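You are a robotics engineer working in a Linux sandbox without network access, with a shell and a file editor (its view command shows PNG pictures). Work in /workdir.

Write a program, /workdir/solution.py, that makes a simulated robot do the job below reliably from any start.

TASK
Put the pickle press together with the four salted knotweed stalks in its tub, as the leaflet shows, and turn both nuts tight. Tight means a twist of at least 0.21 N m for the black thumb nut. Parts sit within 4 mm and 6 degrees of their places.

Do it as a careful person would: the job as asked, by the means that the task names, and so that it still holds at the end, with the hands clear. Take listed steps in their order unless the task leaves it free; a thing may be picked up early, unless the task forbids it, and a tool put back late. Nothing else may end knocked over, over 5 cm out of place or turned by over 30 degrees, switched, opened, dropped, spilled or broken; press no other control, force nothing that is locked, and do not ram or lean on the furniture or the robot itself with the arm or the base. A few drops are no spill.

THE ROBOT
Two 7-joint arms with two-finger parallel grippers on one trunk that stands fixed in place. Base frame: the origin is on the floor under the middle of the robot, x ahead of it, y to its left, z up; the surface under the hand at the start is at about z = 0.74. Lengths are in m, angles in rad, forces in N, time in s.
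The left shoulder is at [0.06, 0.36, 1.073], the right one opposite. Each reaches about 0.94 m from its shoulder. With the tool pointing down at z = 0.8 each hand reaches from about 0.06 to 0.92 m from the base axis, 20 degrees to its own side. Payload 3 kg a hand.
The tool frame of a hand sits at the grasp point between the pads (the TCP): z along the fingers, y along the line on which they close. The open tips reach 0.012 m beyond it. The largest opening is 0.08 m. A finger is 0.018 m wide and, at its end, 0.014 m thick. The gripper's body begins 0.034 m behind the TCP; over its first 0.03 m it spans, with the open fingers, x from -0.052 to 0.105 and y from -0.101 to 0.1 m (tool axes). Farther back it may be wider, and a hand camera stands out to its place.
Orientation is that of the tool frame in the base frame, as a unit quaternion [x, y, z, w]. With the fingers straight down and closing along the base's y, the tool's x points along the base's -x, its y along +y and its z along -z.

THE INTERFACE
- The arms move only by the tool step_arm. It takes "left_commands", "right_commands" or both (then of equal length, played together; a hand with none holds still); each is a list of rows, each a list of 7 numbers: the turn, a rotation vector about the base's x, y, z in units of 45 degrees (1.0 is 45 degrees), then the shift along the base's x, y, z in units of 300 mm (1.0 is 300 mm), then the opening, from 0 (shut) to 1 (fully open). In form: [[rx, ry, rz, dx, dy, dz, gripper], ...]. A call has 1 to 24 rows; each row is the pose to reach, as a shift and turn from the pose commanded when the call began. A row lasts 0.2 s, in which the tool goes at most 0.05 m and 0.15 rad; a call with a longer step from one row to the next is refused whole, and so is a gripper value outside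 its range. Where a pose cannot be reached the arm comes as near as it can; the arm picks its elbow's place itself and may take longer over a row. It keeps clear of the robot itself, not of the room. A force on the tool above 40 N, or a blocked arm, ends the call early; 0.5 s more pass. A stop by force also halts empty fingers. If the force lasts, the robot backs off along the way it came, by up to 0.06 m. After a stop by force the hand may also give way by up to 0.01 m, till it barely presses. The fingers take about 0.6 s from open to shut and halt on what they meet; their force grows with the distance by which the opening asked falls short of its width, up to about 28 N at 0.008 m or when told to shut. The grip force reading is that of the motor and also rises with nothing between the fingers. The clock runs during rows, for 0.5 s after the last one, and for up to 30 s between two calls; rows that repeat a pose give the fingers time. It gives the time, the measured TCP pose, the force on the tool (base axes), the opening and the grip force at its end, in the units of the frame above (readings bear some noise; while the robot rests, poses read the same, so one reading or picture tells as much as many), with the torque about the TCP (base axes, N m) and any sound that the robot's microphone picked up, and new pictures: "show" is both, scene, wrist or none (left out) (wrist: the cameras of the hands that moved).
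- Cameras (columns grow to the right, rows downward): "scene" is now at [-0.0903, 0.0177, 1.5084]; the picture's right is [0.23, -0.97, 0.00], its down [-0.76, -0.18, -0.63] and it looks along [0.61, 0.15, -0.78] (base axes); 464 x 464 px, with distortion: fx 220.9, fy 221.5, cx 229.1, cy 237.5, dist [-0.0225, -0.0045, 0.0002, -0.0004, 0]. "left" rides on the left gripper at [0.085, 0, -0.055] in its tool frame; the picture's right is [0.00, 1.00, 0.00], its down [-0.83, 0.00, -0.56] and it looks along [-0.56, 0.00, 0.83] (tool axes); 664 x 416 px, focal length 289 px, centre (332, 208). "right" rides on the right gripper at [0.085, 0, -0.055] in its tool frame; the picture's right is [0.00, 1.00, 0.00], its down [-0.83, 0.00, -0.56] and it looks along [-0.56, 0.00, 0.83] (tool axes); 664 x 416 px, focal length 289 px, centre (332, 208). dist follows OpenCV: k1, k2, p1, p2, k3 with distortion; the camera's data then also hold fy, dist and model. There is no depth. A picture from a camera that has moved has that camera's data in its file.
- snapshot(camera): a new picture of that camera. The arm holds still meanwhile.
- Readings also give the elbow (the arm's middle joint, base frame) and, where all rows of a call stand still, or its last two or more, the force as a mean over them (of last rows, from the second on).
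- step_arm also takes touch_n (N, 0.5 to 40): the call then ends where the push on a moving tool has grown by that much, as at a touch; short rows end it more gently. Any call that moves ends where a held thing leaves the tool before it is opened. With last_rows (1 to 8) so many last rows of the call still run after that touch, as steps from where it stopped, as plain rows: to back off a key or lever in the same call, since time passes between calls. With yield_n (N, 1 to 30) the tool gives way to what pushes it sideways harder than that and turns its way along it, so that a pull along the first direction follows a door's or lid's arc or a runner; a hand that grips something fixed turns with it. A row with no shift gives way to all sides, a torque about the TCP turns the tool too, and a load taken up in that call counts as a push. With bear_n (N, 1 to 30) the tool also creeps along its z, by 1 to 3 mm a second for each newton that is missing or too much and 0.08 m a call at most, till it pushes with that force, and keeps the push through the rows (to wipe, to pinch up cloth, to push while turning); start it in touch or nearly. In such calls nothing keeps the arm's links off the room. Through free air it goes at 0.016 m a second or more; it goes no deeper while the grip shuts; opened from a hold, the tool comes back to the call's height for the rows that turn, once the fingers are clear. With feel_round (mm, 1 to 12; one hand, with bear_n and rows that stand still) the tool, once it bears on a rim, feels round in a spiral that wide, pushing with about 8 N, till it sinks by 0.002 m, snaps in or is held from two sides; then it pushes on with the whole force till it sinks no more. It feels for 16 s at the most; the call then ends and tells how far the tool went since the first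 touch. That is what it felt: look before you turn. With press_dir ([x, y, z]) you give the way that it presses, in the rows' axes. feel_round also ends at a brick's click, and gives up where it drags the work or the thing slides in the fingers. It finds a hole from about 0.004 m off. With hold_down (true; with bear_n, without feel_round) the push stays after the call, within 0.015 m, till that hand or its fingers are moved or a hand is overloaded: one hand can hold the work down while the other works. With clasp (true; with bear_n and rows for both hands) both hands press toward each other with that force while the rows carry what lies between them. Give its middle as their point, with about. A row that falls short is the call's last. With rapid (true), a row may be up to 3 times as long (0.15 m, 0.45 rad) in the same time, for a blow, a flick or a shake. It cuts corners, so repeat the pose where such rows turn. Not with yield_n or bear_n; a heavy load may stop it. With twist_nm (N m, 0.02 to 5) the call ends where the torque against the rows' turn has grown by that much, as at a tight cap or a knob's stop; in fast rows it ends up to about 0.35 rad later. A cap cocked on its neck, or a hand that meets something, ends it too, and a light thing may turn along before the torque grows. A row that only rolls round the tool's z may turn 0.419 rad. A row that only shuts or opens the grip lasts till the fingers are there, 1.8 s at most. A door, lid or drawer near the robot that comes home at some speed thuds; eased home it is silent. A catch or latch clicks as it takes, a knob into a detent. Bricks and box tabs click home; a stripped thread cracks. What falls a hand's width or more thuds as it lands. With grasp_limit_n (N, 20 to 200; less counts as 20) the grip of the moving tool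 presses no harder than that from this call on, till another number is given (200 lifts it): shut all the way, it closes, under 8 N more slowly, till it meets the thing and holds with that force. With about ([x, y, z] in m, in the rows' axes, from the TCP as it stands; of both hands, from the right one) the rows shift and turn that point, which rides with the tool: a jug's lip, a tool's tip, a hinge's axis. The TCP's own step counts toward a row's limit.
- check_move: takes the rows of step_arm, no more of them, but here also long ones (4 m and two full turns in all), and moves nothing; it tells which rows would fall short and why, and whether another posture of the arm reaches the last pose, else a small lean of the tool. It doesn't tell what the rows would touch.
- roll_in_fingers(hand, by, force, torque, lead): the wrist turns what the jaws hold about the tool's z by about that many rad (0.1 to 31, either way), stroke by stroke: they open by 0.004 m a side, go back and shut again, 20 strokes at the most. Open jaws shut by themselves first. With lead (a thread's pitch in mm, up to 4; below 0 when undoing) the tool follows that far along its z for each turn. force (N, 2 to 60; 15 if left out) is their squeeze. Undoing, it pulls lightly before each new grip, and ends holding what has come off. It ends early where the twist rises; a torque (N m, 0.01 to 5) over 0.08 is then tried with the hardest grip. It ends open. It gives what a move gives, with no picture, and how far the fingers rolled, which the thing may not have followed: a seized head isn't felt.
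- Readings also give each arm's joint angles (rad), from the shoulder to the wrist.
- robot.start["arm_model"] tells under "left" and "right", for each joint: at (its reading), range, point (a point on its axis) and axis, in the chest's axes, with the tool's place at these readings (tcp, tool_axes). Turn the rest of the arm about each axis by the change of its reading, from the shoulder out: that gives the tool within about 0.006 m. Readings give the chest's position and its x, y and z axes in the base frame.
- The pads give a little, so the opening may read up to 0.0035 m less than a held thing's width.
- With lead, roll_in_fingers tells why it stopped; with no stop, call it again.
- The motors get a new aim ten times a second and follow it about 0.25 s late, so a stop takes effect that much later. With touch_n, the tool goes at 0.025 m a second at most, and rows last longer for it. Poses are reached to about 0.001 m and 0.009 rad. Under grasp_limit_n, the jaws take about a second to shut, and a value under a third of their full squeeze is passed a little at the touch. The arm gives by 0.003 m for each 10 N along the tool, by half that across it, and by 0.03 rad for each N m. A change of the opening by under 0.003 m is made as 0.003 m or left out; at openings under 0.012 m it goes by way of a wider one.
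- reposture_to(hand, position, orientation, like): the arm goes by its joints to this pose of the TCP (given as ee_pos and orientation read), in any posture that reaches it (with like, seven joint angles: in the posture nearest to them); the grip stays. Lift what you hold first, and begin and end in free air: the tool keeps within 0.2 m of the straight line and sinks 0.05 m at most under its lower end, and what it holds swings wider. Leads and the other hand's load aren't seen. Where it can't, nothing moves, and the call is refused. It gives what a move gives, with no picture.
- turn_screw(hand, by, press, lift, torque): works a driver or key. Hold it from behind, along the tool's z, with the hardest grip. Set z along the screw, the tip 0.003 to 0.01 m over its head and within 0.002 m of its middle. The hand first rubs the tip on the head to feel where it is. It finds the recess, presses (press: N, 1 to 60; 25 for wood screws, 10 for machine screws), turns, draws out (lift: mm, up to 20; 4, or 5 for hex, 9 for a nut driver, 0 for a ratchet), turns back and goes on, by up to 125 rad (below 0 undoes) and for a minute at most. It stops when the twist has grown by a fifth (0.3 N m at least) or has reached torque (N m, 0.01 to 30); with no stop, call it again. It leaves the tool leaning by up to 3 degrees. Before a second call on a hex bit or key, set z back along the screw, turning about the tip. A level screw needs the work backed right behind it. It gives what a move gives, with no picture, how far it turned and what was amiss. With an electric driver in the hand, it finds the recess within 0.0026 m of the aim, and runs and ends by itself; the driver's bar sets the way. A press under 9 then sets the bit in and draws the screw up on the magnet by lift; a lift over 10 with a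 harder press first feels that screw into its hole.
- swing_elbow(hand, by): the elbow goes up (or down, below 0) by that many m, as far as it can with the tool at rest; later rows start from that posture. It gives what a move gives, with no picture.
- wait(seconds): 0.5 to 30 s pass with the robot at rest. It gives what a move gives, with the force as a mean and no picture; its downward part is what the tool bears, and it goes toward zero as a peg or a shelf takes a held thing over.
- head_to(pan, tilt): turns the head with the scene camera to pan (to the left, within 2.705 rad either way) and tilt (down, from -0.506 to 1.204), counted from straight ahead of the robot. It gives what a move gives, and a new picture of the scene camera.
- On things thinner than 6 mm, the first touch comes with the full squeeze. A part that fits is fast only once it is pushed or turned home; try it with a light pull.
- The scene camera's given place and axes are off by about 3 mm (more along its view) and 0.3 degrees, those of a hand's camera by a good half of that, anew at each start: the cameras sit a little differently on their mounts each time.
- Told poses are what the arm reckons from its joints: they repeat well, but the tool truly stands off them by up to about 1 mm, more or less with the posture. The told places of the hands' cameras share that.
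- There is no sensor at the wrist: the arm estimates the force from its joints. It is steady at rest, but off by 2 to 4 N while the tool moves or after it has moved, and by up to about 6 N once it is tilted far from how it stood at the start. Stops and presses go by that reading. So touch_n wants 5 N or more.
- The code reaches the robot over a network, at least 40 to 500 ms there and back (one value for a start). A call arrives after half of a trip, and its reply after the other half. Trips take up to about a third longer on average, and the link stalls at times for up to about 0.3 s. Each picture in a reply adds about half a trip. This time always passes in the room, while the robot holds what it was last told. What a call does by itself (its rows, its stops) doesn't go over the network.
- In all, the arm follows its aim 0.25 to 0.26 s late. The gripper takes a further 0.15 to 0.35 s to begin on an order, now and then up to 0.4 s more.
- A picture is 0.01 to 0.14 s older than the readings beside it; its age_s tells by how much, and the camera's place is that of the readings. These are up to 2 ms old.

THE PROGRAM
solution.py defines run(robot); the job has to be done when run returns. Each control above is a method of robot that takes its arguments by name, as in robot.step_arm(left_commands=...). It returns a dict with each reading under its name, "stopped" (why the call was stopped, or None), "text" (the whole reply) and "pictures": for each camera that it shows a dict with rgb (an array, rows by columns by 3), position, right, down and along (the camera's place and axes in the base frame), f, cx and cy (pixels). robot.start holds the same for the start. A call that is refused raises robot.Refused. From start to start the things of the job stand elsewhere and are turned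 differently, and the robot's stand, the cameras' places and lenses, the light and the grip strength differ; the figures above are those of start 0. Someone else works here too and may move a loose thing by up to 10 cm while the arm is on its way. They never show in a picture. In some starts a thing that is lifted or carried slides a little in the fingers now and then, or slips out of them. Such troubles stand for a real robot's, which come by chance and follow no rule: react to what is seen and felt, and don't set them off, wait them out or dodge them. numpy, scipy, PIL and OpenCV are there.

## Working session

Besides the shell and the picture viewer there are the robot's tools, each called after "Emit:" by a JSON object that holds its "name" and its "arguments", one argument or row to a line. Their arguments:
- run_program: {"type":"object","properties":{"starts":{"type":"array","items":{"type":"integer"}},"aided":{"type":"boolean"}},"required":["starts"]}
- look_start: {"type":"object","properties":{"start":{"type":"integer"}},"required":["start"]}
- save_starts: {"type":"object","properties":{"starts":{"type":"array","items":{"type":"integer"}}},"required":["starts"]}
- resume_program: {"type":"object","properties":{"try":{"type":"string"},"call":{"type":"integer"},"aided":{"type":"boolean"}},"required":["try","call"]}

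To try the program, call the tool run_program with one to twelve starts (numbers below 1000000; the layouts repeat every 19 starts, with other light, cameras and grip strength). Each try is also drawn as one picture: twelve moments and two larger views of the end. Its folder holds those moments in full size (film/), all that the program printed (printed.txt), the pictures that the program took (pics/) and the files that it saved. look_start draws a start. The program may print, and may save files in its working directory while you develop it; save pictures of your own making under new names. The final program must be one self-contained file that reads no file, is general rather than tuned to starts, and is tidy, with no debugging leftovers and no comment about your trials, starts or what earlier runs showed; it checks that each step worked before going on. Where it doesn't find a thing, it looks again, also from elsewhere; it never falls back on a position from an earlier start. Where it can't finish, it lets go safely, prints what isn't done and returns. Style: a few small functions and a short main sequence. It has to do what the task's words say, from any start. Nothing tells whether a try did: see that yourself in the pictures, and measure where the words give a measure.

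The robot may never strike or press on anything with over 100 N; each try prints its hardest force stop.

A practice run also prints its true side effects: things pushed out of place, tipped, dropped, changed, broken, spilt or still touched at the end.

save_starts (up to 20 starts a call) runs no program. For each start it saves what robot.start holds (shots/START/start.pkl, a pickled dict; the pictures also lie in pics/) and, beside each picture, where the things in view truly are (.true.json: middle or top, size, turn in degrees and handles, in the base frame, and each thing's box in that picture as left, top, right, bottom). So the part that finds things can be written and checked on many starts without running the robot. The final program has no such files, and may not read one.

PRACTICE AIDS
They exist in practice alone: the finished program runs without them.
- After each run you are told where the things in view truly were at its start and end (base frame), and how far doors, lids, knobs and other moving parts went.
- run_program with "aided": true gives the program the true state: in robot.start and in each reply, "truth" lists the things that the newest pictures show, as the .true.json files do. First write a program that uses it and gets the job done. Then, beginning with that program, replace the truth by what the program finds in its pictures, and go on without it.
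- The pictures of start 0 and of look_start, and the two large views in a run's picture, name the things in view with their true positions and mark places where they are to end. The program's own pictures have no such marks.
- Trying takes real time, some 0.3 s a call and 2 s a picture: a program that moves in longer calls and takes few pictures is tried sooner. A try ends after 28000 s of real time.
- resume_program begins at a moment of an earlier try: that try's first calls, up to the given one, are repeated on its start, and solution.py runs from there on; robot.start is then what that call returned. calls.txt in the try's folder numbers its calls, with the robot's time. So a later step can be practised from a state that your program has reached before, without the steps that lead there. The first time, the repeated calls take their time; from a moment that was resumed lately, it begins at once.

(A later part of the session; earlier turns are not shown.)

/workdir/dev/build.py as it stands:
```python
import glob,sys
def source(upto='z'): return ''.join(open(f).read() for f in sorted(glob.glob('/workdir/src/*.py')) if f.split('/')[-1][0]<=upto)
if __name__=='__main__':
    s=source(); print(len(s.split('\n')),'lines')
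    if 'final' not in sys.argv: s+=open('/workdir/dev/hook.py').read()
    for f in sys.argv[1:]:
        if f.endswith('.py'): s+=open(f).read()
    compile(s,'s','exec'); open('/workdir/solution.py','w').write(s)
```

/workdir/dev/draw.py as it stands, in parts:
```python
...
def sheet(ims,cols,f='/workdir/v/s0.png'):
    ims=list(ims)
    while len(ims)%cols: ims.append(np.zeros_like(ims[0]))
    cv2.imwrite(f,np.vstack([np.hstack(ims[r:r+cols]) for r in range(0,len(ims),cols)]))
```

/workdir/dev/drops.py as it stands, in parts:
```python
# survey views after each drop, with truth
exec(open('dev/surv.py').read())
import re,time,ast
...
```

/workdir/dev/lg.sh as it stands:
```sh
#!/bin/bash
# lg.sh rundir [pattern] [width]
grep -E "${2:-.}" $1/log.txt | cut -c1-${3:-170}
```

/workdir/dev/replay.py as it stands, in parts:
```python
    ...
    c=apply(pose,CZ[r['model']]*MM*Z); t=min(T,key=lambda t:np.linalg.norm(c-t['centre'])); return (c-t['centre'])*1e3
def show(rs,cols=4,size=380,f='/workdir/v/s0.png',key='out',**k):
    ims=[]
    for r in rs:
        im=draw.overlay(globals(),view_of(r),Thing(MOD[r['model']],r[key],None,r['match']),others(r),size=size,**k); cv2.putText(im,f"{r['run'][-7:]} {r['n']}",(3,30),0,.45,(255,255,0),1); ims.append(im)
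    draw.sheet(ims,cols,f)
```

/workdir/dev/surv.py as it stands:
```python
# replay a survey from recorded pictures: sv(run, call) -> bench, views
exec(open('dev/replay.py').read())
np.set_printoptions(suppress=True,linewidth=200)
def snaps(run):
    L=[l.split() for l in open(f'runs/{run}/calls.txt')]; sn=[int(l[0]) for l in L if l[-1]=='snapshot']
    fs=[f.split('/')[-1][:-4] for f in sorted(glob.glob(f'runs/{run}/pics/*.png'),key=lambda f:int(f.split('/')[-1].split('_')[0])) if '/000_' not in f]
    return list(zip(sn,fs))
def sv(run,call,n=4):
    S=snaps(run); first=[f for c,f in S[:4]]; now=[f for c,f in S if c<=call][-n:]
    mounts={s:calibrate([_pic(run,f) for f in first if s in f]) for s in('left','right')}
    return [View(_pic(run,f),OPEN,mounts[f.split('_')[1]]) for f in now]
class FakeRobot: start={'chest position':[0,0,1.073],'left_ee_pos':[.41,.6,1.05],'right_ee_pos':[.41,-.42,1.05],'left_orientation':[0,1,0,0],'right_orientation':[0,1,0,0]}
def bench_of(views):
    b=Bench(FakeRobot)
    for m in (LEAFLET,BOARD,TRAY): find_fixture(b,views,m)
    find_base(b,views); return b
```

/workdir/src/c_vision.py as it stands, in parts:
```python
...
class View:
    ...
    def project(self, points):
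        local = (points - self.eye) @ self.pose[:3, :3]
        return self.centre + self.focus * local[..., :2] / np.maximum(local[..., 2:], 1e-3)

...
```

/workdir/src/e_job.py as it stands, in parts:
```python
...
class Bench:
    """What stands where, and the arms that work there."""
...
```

```bash
cd /workdir && dev/lg.sh runs/026_start13 'DROP|TROUBLE|propped|PICK|SET DOWN|fallen|elbow|TRUTH nut' 190 | tail -52 | head -44
```

```text
[407 646s]  fallen nut 0.62 [ 0.264 -0.133  0.74 ] tilt 4 err[-0.5  1.3  0.1] yaw-173
[415 680s] PICK sleeve right at [0.543 0.216 0.77 ] g[1] cost 2.2 lean 12,12
[417 685s] TROUBLE the right arm was stopped: stopped in row 3 (right hand): the force on the tool passed its limit at 40 N (the readings are from after the stop) (hand on the other arm); th
[440 730s]  fallen nut 0.67 [ 0.267 -0.13   0.744] tilt 23 err[0.8 1.5 3.4] yaw-173
[448 766s] PICK sleeve right at [0.543 0.216 0.77 ] g[1] cost 2.2 lean 12,12
[450 771s] TROUBLE the right arm was stopped: stopped in row 3 (right hand): the force on the tool passed its limit at 40 N (the readings are from after the stop) (hand on the other arm); th
[473 814s]  fallen nut 0.63 [ 0.26  -0.126  0.736] tilt 30 err[-3.   5.1 -4.7] yaw-173
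[481 850s] PICK sleeve right at [0.543 0.216 0.77 ] g[1] cost 2.2 lean 12,12
[483 856s] TROUBLE the right arm was stopped: stopped in row 4 (left hand): the force on the tool passed its limit at 51 N (the readings are from after the stop); the commanded pose is now t
[509 902s] PICK sleeve right at [0.543 0.216 0.77 ] g[1] cost 2.0 lean 12,12
[511 909s] TROUBLE the right arm was stopped: stopped in row 5 (left hand): the force on the tool passed its limit at 43 N (the readings are from after the stop); the commanded pose is now t
[528 933s]   elbow right [0.1081, -0.5049, 1.3619] tool [0.4503, -0.2898, 0.9883]
[530 948s]   elbow right [0.0941, -0.524, 1.354] tool [0.4506, -0.2897, 1.0498]
[531 950s]   elbow right [-0.044, -0.5649, 1.3051] tool [0.4094, -0.4194, 1.0498]
[537 953s] PICK sleeve right at [0.542 0.216 0.77 ] g[1] cost 2.1 lean 12,12
[558 983s] PICK bar right at [ 0.385 -0.294  0.749] g[0] cost 0.4 lean 0,0
[586 1016s] PICK nut right at [ 0.354 -0.21   0.749] g[0] cost 0.3 lean 1,0
[588 1019s]   elbow right [0.1541, -0.623, 1.2431] tool [0.3555, -0.2133, 0.9016]
[588 1019s] TROUBLE the right arm was stopped: stopped in row 1 (right hand): the arm was blocked (forearm on something outside); the commanded pose is now the measured one
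[593 1024s] TROUBLE the right arm was stopped: stopped in row 3 (right hand): the arm was blocked (upper arm on something outside); the commanded pose is now the measured one
[597 1028s] TROUBLE the right arm was stopped: stopped in row 2 (right hand): the arm was blocked (upper arm on something outside); the commanded pose is now the measured one
[601 1032s] TROUBLE the right arm was stopped: stopped in row 2 (right hand): the arm was blocked (upper arm on something outside); the commanded pose is now the measured one
[605 1035s] TROUBLE the right arm was stopped: stopped in row 1 (right hand): the arm was blocked (upper arm on something outside); the commanded pose is now the measured one
[623 1058s] PICK nut right at [ 0.265 -0.134  0.74 ] g[2] cost 0.8 lean 12,12
[633 1072s] DROP nut [0.2655, -0.1346, 0.9002]
[633 1075s] TROUBLE the nut slipped out of the fingers
[647 1089s]  propped nut 0.66->0.74 d[ 0.7 -0.4 -9.4] r[ -1.9 -31.7  59.5] err[0.  3.5 4.3] yaw135 err[ 0.4  3.2 -5.1] yaw135
[647 1089s]   TRUTH nut [([0.354, -0.211, 0.757], 0, [0.749, 0.766]), ([0.267, -0.133, 0.748], 0, [0.74, 0.757])] found [[0.267, -0.133, 0.74], [0.355, -0.204, 0.744]]
[650 1100s] PICK nut right at [ 0.355 -0.204  0.744] g[4] cost 4.7 lean 2,25
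[653 1105s] TROUBLE the nut is not where it was
[671 1130s] PICK nut right at [ 0.267 -0.133  0.74 ] g[0] cost 0.7 lean 0,0
[694 1156s] PICK nut right at [ 0.355 -0.204  0.754] g[4] cost 1.8 lean 1,25
[697 1160s] TROUBLE the nut is not where it was
[710 1174s]   TRUTH nut [([0.354, -0.211, 0.757], 0, [0.749, 0.766]), ([0.384, -0.141, 0.853], 0, [0.845, 0.862])] found [[0.355, -0.204, 0.754]]
[713 1183s] PICK nut right at [ 0.355 -0.204  0.754] g[4] cost 1.8 lean 2,25
[723 1197s] DROP nut [0.3733, -0.1118, 0.9158]
[723 1200s] TROUBLE the nut slipped out of the fingers
[736 1212s]   TRUTH nut [([0.228, -0.295, 0.008], 0, [0.0, 0.017]), ([0.384, -0.141, 0.853], 0, [0.845, 0.862])] found []
[742 1222s]   TRUTH nut [([0.228, -0.295, 0.008], 0, [0.0, 0.017]), ([0.384, -0.141, 0.853], 0, [0.845, 0.862])] found []
[748 1234s]  fallen nut 0.60 [0.399 0.047 0.844] tilt 151 err[ 14.7 192.3 -16.1] yaw176
[748 1234s]   TRUTH nut [([0.228, -0.295, 0.008], 0, [0.0, 0.017]), ([0.384, -0.141, 0.853], 0, [0.845, 0.862])] found [[0.399, 0.047, 0.844]]
[751 1263s] TROUBLE no nut can be taken
[775 1297s]  fallen nut None
[775 1297s] TROUBLE no nut can be taken
```

```bash
cd /workdir && dev/lg.sh runs/026_start13 . 230 | awk -F'[][ ]' '$2>=340 && $2<=421' | grep -v 'recheck\|refit' | cut -c1-230; sed -n '405,420p' runs/026_start13/calls.txt | cut -c1-200
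```

```text
[340 533s] DROP sleeve [0.3986, 0.026, 0.9441]
[340 537s] TROUBLE the sleeve slipped out of the fingers
[353 554s] identify True lea0.78 pic0.77 fit0.96 bar0.86 nut0.91 nut0.87 sle0.75 seated 8 | 
[353 554s]   TRUTH sleeve [([0.3, 0.014, 0.75], 90, [0.736, 0.763]), ([0.384, -0.141, 0.791], 0, [0.76, 0.821])] found [[0.3, 0.013, 0.75]]
[356 567s] PICK sleeve left at [0.3   0.013 0.75 ] g[6] cost 8.2 lean 50,40
[365 582s]  picked True 0.0191
[365 582s] SET DOWN [0.542 0.217 0.771]
[375 595s]   check: left hand would fall short: row 1, 2, 3, 4, 5, 6 (row 1: joint 5, 6 at its end (1 is at the shoulder); short by 0.054 m and 0.349 rad; another posture of the arm reaches the last pose)
[376 595s]   check: left hand would fall short: row 1, 2, 3, 4, 5, 6 (row 1: joint 5, 6 at its end (1 is at the shoulder); short by 0.041 m and 0.192 rad; another posture of the arm reaches the last pose)
[377 595s]   check: left hand would fall short: row 1, 2, 3, 4, 5, 6 (row 1: joint 5, 6 at its end (1 is at the shoulder); short by 0.063 m and 0.524 rad; another posture of the arm reaches the last pose)
[378 595s]   check: left hand would fall short: row 1, 4 (row 1: joint 5, 6 at its end (1 is at the shoulder); short by 0.013 m and 0.035 rad; another posture of the arm reaches the last pose)
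[381 599s] PICK sleeve right at [0.542 0.217 0.771] g[1] cost 2.6 lean 12,12
[383 605s]   step {} stopped in row 4 (right hand): the force on the tool passed its limit at 40 N (the reading  T -0.02 F [0.3, -1.5, -1.5] w 0.0375 q7 0.192 z 0.9738
[383 605s] TROUBLE the right arm was stopped: stopped in row 4 (right hand): the force on the tool passed its limit at 40 N (the readings are from after the stop) (hand on the other arm); the commanded pose is now the measured one
[395 617s] identify False lea0.70 pic0.77 fit0.71 bar0.72 nut0.92 sle0.89 seated 8 | 
[401 631s] identify False lea0.72 pic0.77 fit0.69 bar0.71 nut0.85 sle0.90 seated 8 | 
[407 646s]  fallen nut 0.62 [ 0.264 -0.133  0.74 ] tilt 4 err[-0.5  1.3  0.1] yaw-173
[407 646s] identify True lea0.76 pic0.77 fit0.69 bar0.72 nut0.82 sle0.82 nut0.62 seated 8 | 
[410 678s]   check: left hand would fall short: row 1, 2, 3, 4, 5, 6 (row 1: joint 5, 6 at its end (1 is at the shoulder); short by 0.078 m and 0.611 rad; another posture of the arm reaches the last pose)
[411 678s]   check: left hand would fall short: row 1, 2, 4, 5, 6 (row 1: joint 5, 6 at its end (1 is at the shoulder); short by 0.065 m and 0.349 rad; another posture of the arm reaches the last pose)
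[412 678s]   check: left hand would fall short: row 1, 2, 3, 4, 5, 6 (row 1: joint 5, 6 at its end (1 is at the shoulder); short by 0.082 m and 0.838 rad; another posture of the arm reaches the last pose)
[415 680s] PICK sleeve right at [0.543 0.216 0.77 ] g[1] cost 2.2 lean 12,12
[417 685s]   step {} stopped in row 3 (right hand): the force on the tool passed its limit at 40 N (the reading  T 0.02 F [-0.1, -2.1, -1.8] w 0.0375 q7 0.607 z 1.0233
[417 685s] TROUBLE the right arm was stopped: stopped in row 3 (right hand): the force on the tool passed its limit at 40 N (the readings are from after the stop) (hand on the other arm); the commanded pose is now the measured one
405 643.6 s step_arm
406 645.8 s step_arm
407 646.0 s snapshot
408 674.5 s step_arm
409 677.5 s step_arm
410 677.6 s check_move
411 677.8 s check_move
412 678.0 s check_move
413 678.8 s step_arm
414 679.7 s step_arm
415 679.9 s check_move
416 683.8 s step_arm
417 684.9 s step_arm
418 685.8 s step_arm
419 686.6 s step_arm
420 686.8 s snapshot
```

```bash
cd /workdir && cat > /tmp/a.py <<'E'
exec(open('dev/surv.py').read())
import cv2
ims=[]
for run,call,c,n,w in [('026_start11',327,(0.494,-0.118,.75),4,40),('026_start13',710,(0.354,-0.211,.757),4,40),('026_start13',407,(0.265,-0.135,.748),8,40),('026_start12',130,(0.403,0.167,.763),8,100),('026_start9',261,(0.468,0.035,.78),8,100),('026_start10',348,(0.35,-0.1,.78),8,100)]:
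    V=sv(run,call,n)
    V=sorted(V,key=lambda v:np.linalg.norm((v.project(np.array(c))-v.centre+(0,60))/v.centre))[:2]
    for v in V:
        p=np.clip(v.project(np.array(c)),0,v.shape).astype(int); h=w*9//11; im=np.pad(v.image[...,::-1],((120,120),(120,120),(0,0)))[p[1]+120-h:p[1]+120+h,p[0]+120-w:p[0]+120+w]
        im=cv2.resize(np.clip(im,0,255).astype(np.uint8),(330,270),interpolation=cv2.INTER_CUBIC); cv2.putText(im,run[-7:],(3,15),0,.5,(255,255,0),1); ims.append(im)
draw.sheet(ims,4,'/workdir/v/s0.png')
E
python3 /tmp/a.py
```

```text
(no output)
```

View /workdir/v/s0.png

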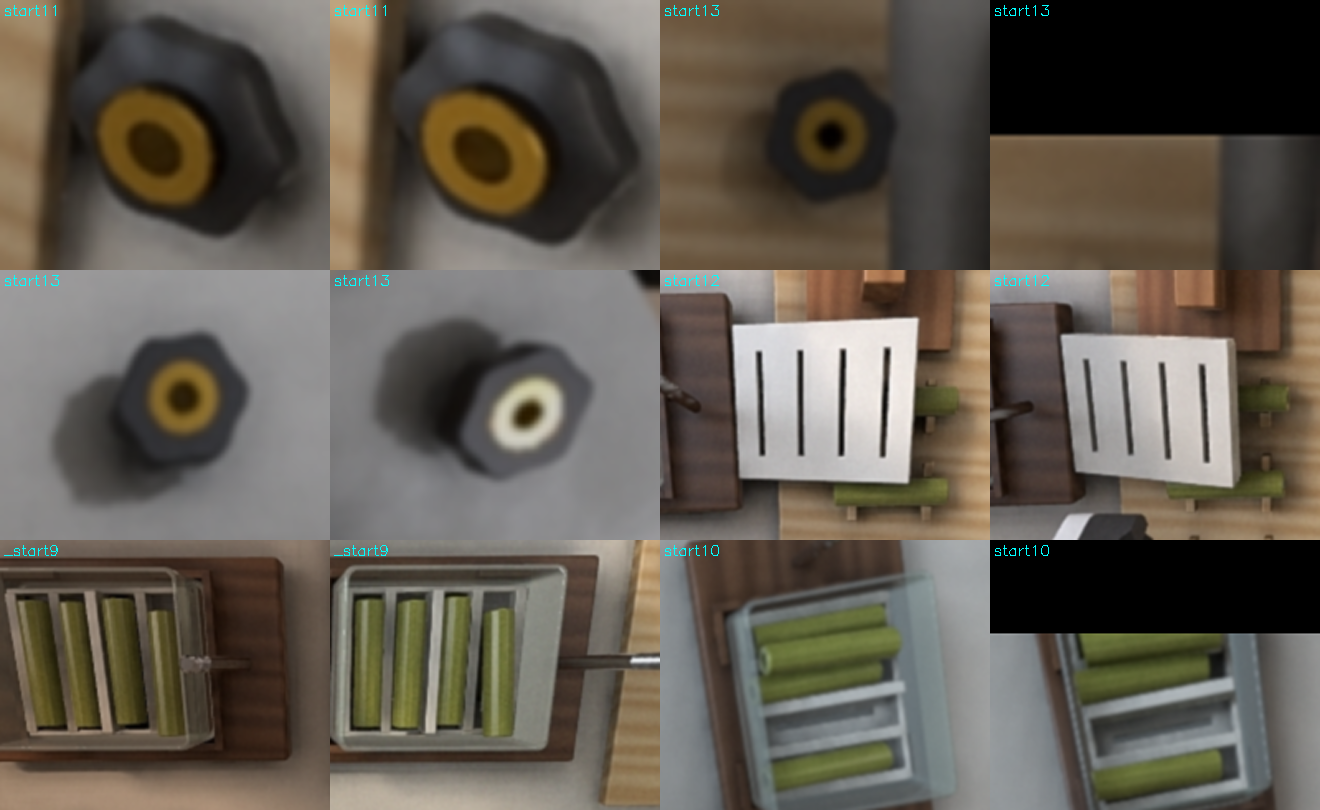

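```bash
cd /workdir && cat > /tmp/x.py <<'E'


def show(r,tag):
    for s in('left','right'): print(tag,s,r[s+'_ee_pos'],r[s+'_orientation'],r[s+'_joint angles'],r[s+'_elbow'])
def run(robot):
    b=Bench(robot); r=robot.start; show(r,'now'); a=b.arms[0]
    print([j['range'] for j in robot.start['arm_model']['left']['joints']] if 'arm_model' in r and 'joints' in r['arm_model']['left'] else str(r.get('arm_model'))[:600])
    r=robot.reposture_to(hand='left',position=a.rest[:3,3].tolist(),orientation=[0,1,0,0],like=[0.105,-0.332,0.129,2.419,0.049,1.054,0.202]); show(r,'rep'); print(r['stopped'],r['t'],r['text'][-300:])
E
python3 dev/build.py final /tmp/x.py
```

```text
1641 lines
```

Emit:
{"name": "resume_program", "arguments": {
  "try": "runs/026_start13",
  "call": 381,
  "aided": true
}}

```text
start 13: the program ran to its end; ended at 604 s after 1 calls; force stops 0; side effects: none; picture: runs/027_start13/film.png
truly, at the start (base frame, m): press base middle [0.391, -0.057, 0.798], turned -95.0 degrees; pickle tub middle [0.607, 0.34, 0.762], turned 118.0 degrees; drain grid middle [0.303, 0.345, 0.758], turned -66.0 degrees; pressing plate middle [0.298, 0.181, 0.767], turned -167.0 degrees; salted knotweed stalk middle [0.398, 0.16, 0.757], turned -90.0 degrees; salted knotweed stalk middle [0.426, 0.16, 0.757], turned -90.0 degrees; salted knotweed stalk middle [0.454, 0.16, 0.757], turned -90.0 degrees; salted knotweed stalk middle [0.552, 0.182, 0.748], turned -109.0 degrees; press bar middle [0.385, -0.295, 0.757], turned 0.0 degrees; bamboo sleeve middle [0.497, -0.112, 0.771], turned -61.0 degrees; bamboo sleeve middle [0.42, -0.23, 0.78], turned -90.0 degrees; black thumb nut middle [0.354, -0.211, 0.757], turned 135.0 degrees;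 black thumb nut middle [0.265, -0.135, 0.748], turned -173.0 degrees; pickle press leaflet middle [0.718, -0.074, 0.873], turned -97.0 degrees; fittings board middle [0.385, -0.26, 0.753], turned -90.0 degrees; pickling board middle [0.385, 0.235, 0.749], turned -90.0 degrees
truly, at the end (base frame, m): 
now left [0.5186, 0.2688, 0.9722] [0.513, 0.791, -0.182, 0.28] [-1.108, 0.539, 1.121, 2.1, -2.84, -0.576, 1.646] [0.212, 0.4999, 1.326]
now right [0.4098, -0.4199, 1.0497] [0.0, 1.0, -0.003, -0.004] [-0.349, -0.588, 0.175, 2.686, 0.103, 1.045, -0.255] [-0.036, -0.3098, 1.3811]
{'left': {'at': [0.17069, 0.12497, 0.07435, 2.01743, -0.01169, 0.99885, 0.24993], 'range': [[-2.86234, 2.86234], [-1.72788, 1.72788], [-2.86234, 2.86234], [0.10472, 3.03687], [-2.86234, 2.86234], [-0.57596, 3.12414], [-3.64774, 2.07694]], 'point': [[0.06, 0.36, 0.0], [0.06, 0.36, 0.0], [0.0988, 0.3533, 0.3135], [0.1782, 0.3334, 0.3033], [0.5346, 0.2432, 0.165], [0.5346, 0.2432, 0.165], [0.6199, 0.2215, 0.058]], 'axis': [[0.0, 0.0, -1.0], [0.1698, 0.9855, 0.0], [-0.1229, 0.0212, -0.9922], [0.2419, 0.9703, -0.0093], [-0.8149, 0.2083, 0.5408], [0.248, 0.9688, 0.0005], [-0.0006, -0.0004, 1.0]], 's
rep left [0.4097, 0.5999, 1.0503] [0.0, 1.0, 0.001, 0.0] [-0.206, -0.375, -0.377, 2.496, -0.162, 1.002, -0.471] [0.01, 0.3808, 1.3948]
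rep right [0.4097, -0.4198, 1.0497] [0.0, 1.0, -0.003, -0.004] [-0.347, -0.588, 0.175, 2.686, 0.103, 1.045, -0.255] [-0.036, -0.3098, 1.3811]
None 603.8 ght_gripper_width: 0.0796
right_gripper_force: 0.1
right_joint angles: [-0.347, -0.588, 0.175, 2.686, 0.103, 1.045, -0.255]
right_elbow: [-0.036, -0.3098, 1.3811]
chest position: [-0.0, 0.0, 1.0731]
chest axes: [[1.0, 0.0001, 0.0], [-0.0001, 1.0, 0.0], [0.0, 0.0, 1.0]]
head pan, tilt: [0.028, 0.925]
```

```bash
cd /workdir && ls && wc -l src/*.py && cat src/a_geom.py src/b_models.py
```

```text
ba.pkl
dev
dev_ba.py
lib0.py
mont.py
pics
rect.py
runs
shots
solution.py
src
start0
tab.py
v
  185 src/a_geom.py
  216 src/b_models.py
  362 src/c_vision.py
  281 src/d_plan.py
  171 src/e_job.py
  425 src/f_job.py
 1640 total
"""Assemble the pickle press as its leaflet shows and tighten both thumb nuts.

Every part has a small 3-D model. The hand cameras find the parts by colour and
locate them by fitting the models' edges; grasps are chosen against the same models.
"""
import itertools
import math
from bisect import bisect
from contextlib import suppress
from copy import copy
from dataclasses import dataclass, replace
from functools import lru_cache

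import cv2
import numpy as np
from scipy.optimize import linprog
from scipy.spatial.transform import Rotation

MM = 0.001
DEG = np.pi / 180
X, Y, Z = np.eye(3)
TABLE = 0.74


# ---------------------------------------------------------------- geometry

def shift(x=0.0, y=0.0, z=0.0):
    pose = np.eye(4)
    pose[:3, 3] = x, y, z
    return pose


def turn(vector):
    pose = np.eye(4)
    pose[:3, :3] = cv2.Rodrigues(np.asarray(vector, float))[0]
    return pose


def inv(pose):
    out = np.eye(4)
    out[:3, :3] = pose[:3, :3].T
    out[:3, 3] = -pose[:3, :3].T @ pose[:3, 3]
    return out


def apply(pose, points):
    return points @ pose[:3, :3].T + pose[:3, 3]


def apply_each(poses, points):
    return points @ poses[:, :3, :3].transpose(0, 2, 1) + poses[:, None, :3, 3]


def unit(v):
    return v / np.maximum(np.linalg.norm(v, axis=-1, keepdims=True), 1e-12)


def angle(a, b):
    return np.arccos(np.clip(unit(a) @ unit(b), -1, 1))


def wrap(a, period=2 * np.pi):
    return (a + period / 2) % period - period / 2


def rotvec(a, b):
    """The turn, about the base's axes, that takes pose a to pose b."""
    return Rotation.from_matrix(b[:3, :3] @ a[:3, :3].T).as_rotvec()


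def moved(pose, by=(0, 0, 0), turned=(0, 0, 0)):
    """The pose turned about its own origin and shifted, both in the base's axes."""
    out = turn(turned) @ pose
    out[:3, 3] = pose[:3, 3] + by
    return out


def raised(pose, by):
    return moved(pose, by * Z)


def backed(tool, by):
    return tool @ shift(z=-by)


def heading(pose):
    return np.arctan2(pose[1, 0], pose[0, 0])


def upright(pose, z):
    """The pose set level at this height."""
    return shift(*pose[:2, 3], z) @ turn(heading(pose) * Z)


def gap(a, b):
    return np.linalg.norm(a[:3, 3] - b[:3, 3])


def apart(a, b):
    """How far points within a part's width of two poses may lie from one another."""
    return gap(a, b) + 0.06 * np.linalg.norm(rotvec(a, b))


def both(half):
    return -half, half


def ramp(value, zero, one):
    return np.clip((value - zero) / (one - zero), 0, 1)


@dataclass
class Solids:
    """Boxes and cylinders (along z), each given by its middle's pose and its half sizes."""
    pose: np.ndarray
    half: np.ndarray
    round: np.ndarray

    def at(self, pose):
        return Solids(pose @ self.pose, self.half, self.round)

    def first(self):
        return Solids(self.pose[:1], self.half[:1], self.round[:1])

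    def local(self, points):
        return (points - self.pose[:, None, :3, 3]) @ self.pose[:, :3, :3]

    def outside(self, points):
        """Signed distances, solids by points."""
        q = np.abs(self.local(points))
        q[self.round, :, 0] = np.hypot(q[self.round, :, 0], q[self.round, :, 1])
        q[self.round, :, 1] = -1
        q -= self.half[:, None]
        deepest = np.maximum(np.maximum(q[..., 0], q[..., 1]), q[..., 2])
        q = np.maximum(q, 0)
        return np.sqrt(np.einsum("snk,snk->sn", q, q)) + np.minimum(deepest, 0)

    def distance(self, points):
        return self.outside(points).min(0, initial=1)

    def near(self, points, reach):
        """Those of the solids that come within this reach of any of the points."""
        keep = self.outside(points).min(1) < reach
        return Solids(self.pose[keep], self.half[keep], self.round[keep])

    def entry(self, starts, ends):
        """How far along each ray it first enters a solid: below 1 if before its end."""
        origin = self.local(np.atleast_2d(starts))
        ray = self.local(ends) - origin + 1e-12
        half = self.half[:, None] - 0.25 * MM
        a, b = (-half - origin) / ray, (half - origin) / ray
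        enter, leave = np.minimum(a, b).max(2), np.maximum(a, b).min(2)
        square = (ray[..., :2] ** 2).sum(2)
        mid = -(ray[..., :2] * origin[..., :2]).sum(2) / square
        spread = mid ** 2 - ((origin[..., :2] ** 2).sum(2) - half[..., 0] ** 2) / square
        root = np.where(self.round[:, None], np.sqrt(np.maximum(spread, 0)), np.inf)
        enter, leave = np.maximum(enter, mid - root), np.minimum(leave, mid + root)
        return np.where((enter < leave) & (leave > 0), enter, 1).min(0, initial=1)

    def skin(self, step):
        """Points all over the surfaces, about a step apart."""
        out = []
        for pose, half, is_round in zip(self.pose, self.half, self.round):
            axes = [np.linspace(-1, 1, int(np.ceil(2 * h / step)) + 1) for h in half]
            q = np.stack(np.meshgrid(*axes), -1).reshape(-1, 3)
            q = q[np.abs(q).max(1) == 1]
            if is_round:
                q[:, :2] = unit(q[:, :2]) * np.abs(q[:, :2]).max(1, keepdims=True)
            out.append(apply(pose, q * half))
        return np.vstack(out)


def union(*solids):
    return Solids(*(np.concatenate([getattr(s, key) for s in solids]) for key in ("pose", "half", "round")))


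def box(xs, ys, zs):
    """A box between these bounds, in mm."""
    bounds = np.array([xs, ys, zs]) * MM
    return Solids(shift(*bounds.mean(1))[None], np.ptp(bounds, axis=1)[None] / 2, np.array([False]))


def cylinder(radius, zs, x=0.0, y=0.0):
    """An upright cylinder, in mm."""
    return replace(box((x - radius, x + radius), (y - radius, y + radius), zs), round=np.array([True]))


# ---------------------------------------------------------------- models (sizes in mm)

SIDES = tuple(itertools.product((-1, 1), repeat=2))


def line(a, b, count, bulge=(0, 0, 0)):
    """Samples along an edge. A row holds a point, the edge's direction and, if the edge is
    rounded, the way from the middle of the rounding to its crest."""
    a, b = np.array(a) * MM, np.array(b) * MM
    share = 0.04 + 0.92 * (np.arange(count)[:, None] + 0.5) / count
    return np.hstack([a + share * (b - a), np.tile(np.r_[unit(b - a), np.array(bulge) * MM], (count, 1))])


def rectangle(xs, ys, z, counts=(14, 14), out=0.0, up=0.0):
    return np.vstack([line((xs[0], y, z), (xs[1], y, z), counts[0], (0, s * out, up)) for s, y in zip(both(1), ys)]
                     + [line((x, ys[0], z), (x, ys[1], z), counts[1], (s * out, 0, up)) for s, x in zip(both(1), xs)])


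def ring(radius, z, x=0.0, count=16, lobe=0.0, out=0.0, up=0.0):
    def at(a):
        r = radius + lobe * np.cos(6 * a)
        return np.stack([x + r * np.cos(a), r * np.sin(a), np.full(count, z)], 1) * MM
    a = np.arange(count) * 2 * np.pi / count
    along = unit(at(a + 1e-3) - at(a - 1e-3))
    return np.hstack([at(a), along, (out * np.cross(along, Z) + up * Z) * MM])


def posts(hx, hy, zs, radius, count, x=0.0):
    """The four rounded upright edges of a block, or the outline of a cylinder."""
    return np.vstack([line(*((x + s * hx, t * hy, z) for z in zs), count, radius * unit(np.array([s, t, 0])))
                      for s, t in SIDES])


def carried(pose, edges):
    return np.hstack([apply(pose, edges[:, :3]), edges[:, 3:6] @ pose[:3, :3].T, edges[:, 6:] @ pose[:3, :3].T])


def pattern(inside, outside):
    """Points (mm) that should and should not have a thing's colour, with their weights."""
    return np.vstack([np.c_[np.array(points) * MM, np.full(len(points), sign / len(points))]
                      for points, sign in ((inside, 1), (outside, -1))])


def border(hx, hy, z, x=0.0):
    nx, ny = (int(np.clip(h / 7, 2, 7)) for h in (hx, hy))
    return rectangle((x - hx, x + hx), both(hy), z, (nx, ny))[:, :3] / MM


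def patch(hx, hy, z, edge=4.0):
    return pattern(border(hx - edge, hy - edge, z), border(hx + edge, hy + edge, z))


def circles(radii, levels):
    return np.vstack([ring(r, z, count=8)[:, :3] / MM for r in radii for z in levels])


def wood(red, yellow, light):
    return ramp(red, 0.03, 0.09)


def pine(red, yellow, light):
    return ramp(yellow, 0.07, 0.15) * ramp(red, 0.09, 0.05)


def green(red, yellow, light):
    return ramp(red, -0.12, -0.22) * ramp(red + 0.55 * yellow, 0.06, 0.02)


def bamboo(red, yellow, light):
    return ramp(red, -0.01, -0.06) * ramp(yellow, 0.2, 0.3) * ramp(red + 0.55 * yellow, 0.02, 0.06)


def glass(red, yellow, light):
    return np.clip(-red / 0.05, -0.5, 1.5) * ramp(yellow, 0.3, 0.2) * ramp(light, -1.4, -1.0)


def white(red, yellow, light):
    return np.clip(light, -1, 0.7) / 0.5 - 3 * np.abs(yellow)


def black(red, yellow, light):
    return np.clip(-light, -0.7, 1.2) - 2 * np.clip(yellow, 0, 0.6)


@dataclass(eq=False)
class Model:
    name: str
    solids: Solids
    edges: np.ndarray
    cue: object = None                 # how well a colour suits it
    stances: tuple = ()                # (pose on a level top, colour pattern, yaws to try)
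    rare: tuple = ()                   # stances that are only tried for a thing that is missing
    clear: bool = False                # can be seen through
    size: float = 0.05                 # the half size that its distance is judged by

    @property
    def large(self):
        return self.size > 0.07


def yaws(span, step):
    return np.arange(0, span, step) * DEG


LYING = turn(90 * DEG * Y)
LEAN = shift(0, -3 * MM, 4 * MM) @ turn(57.2 * DEG * X)
ROD_X, ROD_TOP, BASE_TOP = 83, 115, 19

BASE = Model(
    "base",
    union(box(both(106.9), both(64.7), (0, BASE_TOP)),
          *(box((s * 61.3, s * 66.1), both(56.2), (BASE_TOP, 27)) for s in (-1, 1)),
          *(box((s * 30, s * 61.3), (t * 51.2, t * 56.2), (BASE_TOP, 27)) for s, t in SIDES),
          *(cylinder(3.9, (BASE_TOP, ROD_TOP), s * ROD_X) for s in (-1, 1))),
    np.vstack([rectangle(both(x), both(64.6), z, (22, 16)) for x, z in ((106.7, 0), (107, 18.8))]
              + [line((s * x, -50, 27.1), (s * x, 50, 27.1), 8) for s in (-1, 1) for x in (61.1, 66)]
              + [line((s * 32, t * y, 27.1), (s * 60, t * y, 27.1), 3) for s, t in SIDES for y in (51.2, 56.2)]
              + [ring(3.8, 114.8, x, 8) for x in both(ROD_X)] + [posts(0, 0, (25, 113), 3.8, 16, x) for x in both(ROD_X)]),
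    wood, ((shift(), patch(107, 65, 14, 5), yaws(180, 4)),), size=0.08)

TUB = Model(
    "tub",
    union(box(both(60), both(50), (0, 3.8)),
          *(box((s * 57.2, s * 60), both(50), (0, 45)) for s in (-1, 1)),
          *(box(both(60), (s * 47.2, s * 50), (0, 45)) for s in (-1, 1))),
    np.vstack([rectangle(both(58.5), both(48.5), 43.4, (18, 18), out, 1.06) for out in both(1.06)]
              + [rectangle(both(56.2), both(46.2), 3.8, (18, 18), 2.7, -2.7), posts(53.5, 43.5, (5, 42), 6.5, 8)]),
    glass, ((shift(), patch(62, 52, 22, 8), yaws(180, 5)),), clear=True)

GRID = Model(
    "grid",
    union(box(both(55.4), both(44.1), (0, 4.1)), box(both(3.3), both(42.2), (0, 19)),
          *(box((s * a, s * b), both(44.1), (0, 11.9)) for s in (-1, 1) for a, b in ((22.7, 29.2), (48.8, 55.4))),
          *(box(both(55.4), (s * 40.9, s * 44.1), (0, 11.9)) for s in (-1, 1))),
    np.vstack([rectangle(both(55.3), both(44), 11.9), rectangle(both(3.3), both(42.2), 19, (1, 10))]
              + [line((s * x, -38, 11.9), (s * x, 38, 11.9), 8) for s in (-1, 1) for x in (22.7, 29.2, 48.8)]
              + [line((s * a, t * 40.9, 11.9), (s * (a + 17), t * 40.9, 11.9), 3) for s, t in SIDES for a in (4, 30)]
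              + [rectangle((x - 1.9, x + 1.9), both(30), 4.1, (1, 5)) for x in (-39, -13, 13, 39)]),
    white, ((shift(), pattern([(x, y, 12) for x in (-52, -26, 0, 26, 52) for y in (-36, -18, 0, 18, 36)]
                              + [(x, y, 12) for x in (-39, -13, 13, 39) for y in both(42)],
                              [(x, y, 4) for x in (-39, -13, 13, 39) for y in (-26, -13, 0, 13, 26)]
                              + list(border(60, 49, 4))), yaws(180, 4)),),
    rare=((shift(0, 6 * MM, 44 * MM) @ turn(90 * DEG * X), patch(55, 6, 88, 3.5), yaws(360, 8)),))

PLATE = Model(
    "plate",
    union(box(both(55.3), both(45.2), (0, 7)), box(both(29.4), both(11.5), (0, 34.8))),
    np.vstack([rectangle(both(55), both(45), z, out=0.2, up=up) for z, up in ((0.3, -0.2), (6.7, 0.2))]
              + [rectangle(both(28.5), both(10.5), 33.7, (10, 5), 1, 1), posts(28.5, 10.5, (9, 32), 1.4, 4),
                 posts(55, 45, (1, 7), 0.3, 2)]),
    wood, ((shift(), patch(55.5, 45, 6), yaws(180, 5)),))

BAR = Model(
    "bar", box(both(99.8), both(15.8), (0, 15.8)),
    np.vstack([rectangle(both(99.7), both(15.8), z, (26, 6)) for z in (0, 15.7)]
              + [ring(4.6, 15.7, s * ROD_X) for s in (-1, 1)]),
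    wood, ((shift(), patch(100, 16, 10, 5), yaws(180, 3)),))

SLEEVE = Model(
    "sleeve", cylinder(10.4, both(30.2)),
    np.vstack([ring(r, s * z) for r, z in ((10.4, 30.2), (4.4, 30.8)) for s in (-1, 1)] + [posts(0, 0, both(29), 10.5, 16)]),
    bamboo, ((shift(z=30.7 * MM), pattern(circles([5], (12, 30, 48)), circles([17], (12, 30, 48))), (0,)),
             (shift(z=10.4 * MM) @ LYING, patch(30.5, 10.4, 10, 4.5), yaws(180, 10))), size=0.02)

STALK = Model(
    "stalk", cylinder(8.5, both(36)),
    np.vstack([ring(6.8, s * 35.1, out=1.2, up=s * 1.2) for s in (-1, 1)] + [posts(0, 0, both(34), 8.5, 16)]),
    green, ((shift(z=8.5 * MM) @ LYING, patch(37, 9, 8.5), yaws(180, 7.5)),), size=0.025)

NUT_MARKS = pattern(circles([12], [15]), circles((5, 7, 22), [15]))
KEELED = shift(-7 * MM, 0, 7.2 * MM) @ turn(51 * DEG * Y)
NUT = Model(
    "nut", union(cylinder(15, (7.9, 16.8)), cylinder(9.3, (0, 7.9))),
    np.vstack([ring(15.9, z, 0, 36, 0.9) for z in (8, 16)] + [ring(r, z) for r, z in ((4, 17.2), (8.3, 17.2), (9.3, 0))]),
    black, ((shift(), NUT_MARKS, (0,)),
            (KEELED, pattern(apply(KEELED, ring(12, 16)[:, :3]) / MM, apply(KEELED, ring(6, 17)[:, :3]) / MM),
             yaws(360, 20)),
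            (shift(z=17 * MM) @ turn(180 * DEG * X), NUT_MARKS, (0,))), size=0.015)

BOARD = Model(
    "pickling board",
    union(box(both(150), both(125), (0, 9)),
          *(box((x - 3, x + 3), (y - 6, y + 6), (9, 17)) for x in (53, 97) for y in range(-1, 112, 28))),
    np.vstack([rectangle(both(150), both(125), z, (24, 24)) for z in (0, 8)]),
    pine, ((shift(), patch(150, 125, 8, 6), yaws(180, 3) - np.pi),), size=0.1)

TRAY = Model(
    "fittings board",
    union(box(both(64.6), both(124.6), (0, 9)), *(cylinder(4, (9, 26), -30, y) for y in (35, 90))),
    np.vstack([rectangle(both(64.5), both(124.5), z, (14, 24)) for z in (0, 8.5)]),
    pine, ((shift(), patch(65, 125, 8, 6), yaws(180, 3) - np.pi),), size=0.1)

LEAFLET = Model(
    "leaflet",
    union(box(both(210), (-2, 310), (-4, 0)).at(LEAN), box(both(210), (60, 195), (0, 90))),
    carried(LEAN, np.vstack([rectangle(both(210), (0, 305), 0, (20, 20)), rectangle((43, 156.6), (10.7, 79.4), 0)])),
    wood, ((shift(), pattern(*(apply(LEAN, np.array([(x, y, 0) for x, y in points]) * MM) / MM for points in (
        [(x, y) for x in (55, 100, 145) for y in (20, 70)] + [(-135, 45), (-70, 20)]
        + [(x + dx, 115) for x in (-152, -50, 50, 152) for dx in (-28, 28)],
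        [(x, y) for x in (-180, -25, 30, 170) for y in (20, 70)] + [(x, 115) for x in (-101, 0, 101)]))),
        yaws(84, 3) - 132 * DEG),), size=0.1)

PADS = Model(
    "pads", box(both(1), both(1), both(1)),
    np.vstack([line((a[0], s * a[1], a[2]), (b[0], s * b[1], b[2]), 8) for s in (-1, 1) for a, b in (
        ((8.8, 40.4, 9.4), (8.8, 49, 9.4)), ((8.8, 49.3, 9.3), (8.8, 49.3, -5.4)),
        ((8, 48.1, -5.8), (-8.5, 48.4, -5.6)), ((-8.8, 47.9, -5.6), (-8.8, 40.9, -5.6)))]), size=0.2)


def fingers(opening):
    """Both fingers in the tool's frame."""
    a = opening / 2 / MM
    return union(*(box(both(hx), (s * (a + inner), s * (a + outer)), zs) for s in (-1, 1) for hx, inner, outer, zs in (
        (9, 0, 14.3, (-6, 12)), (9.5, 5, 18.5, (-12, -6)), (10, 9, 22.5, (-18, -12)), (10.5, 10, 27, (-36, -18)))))
```

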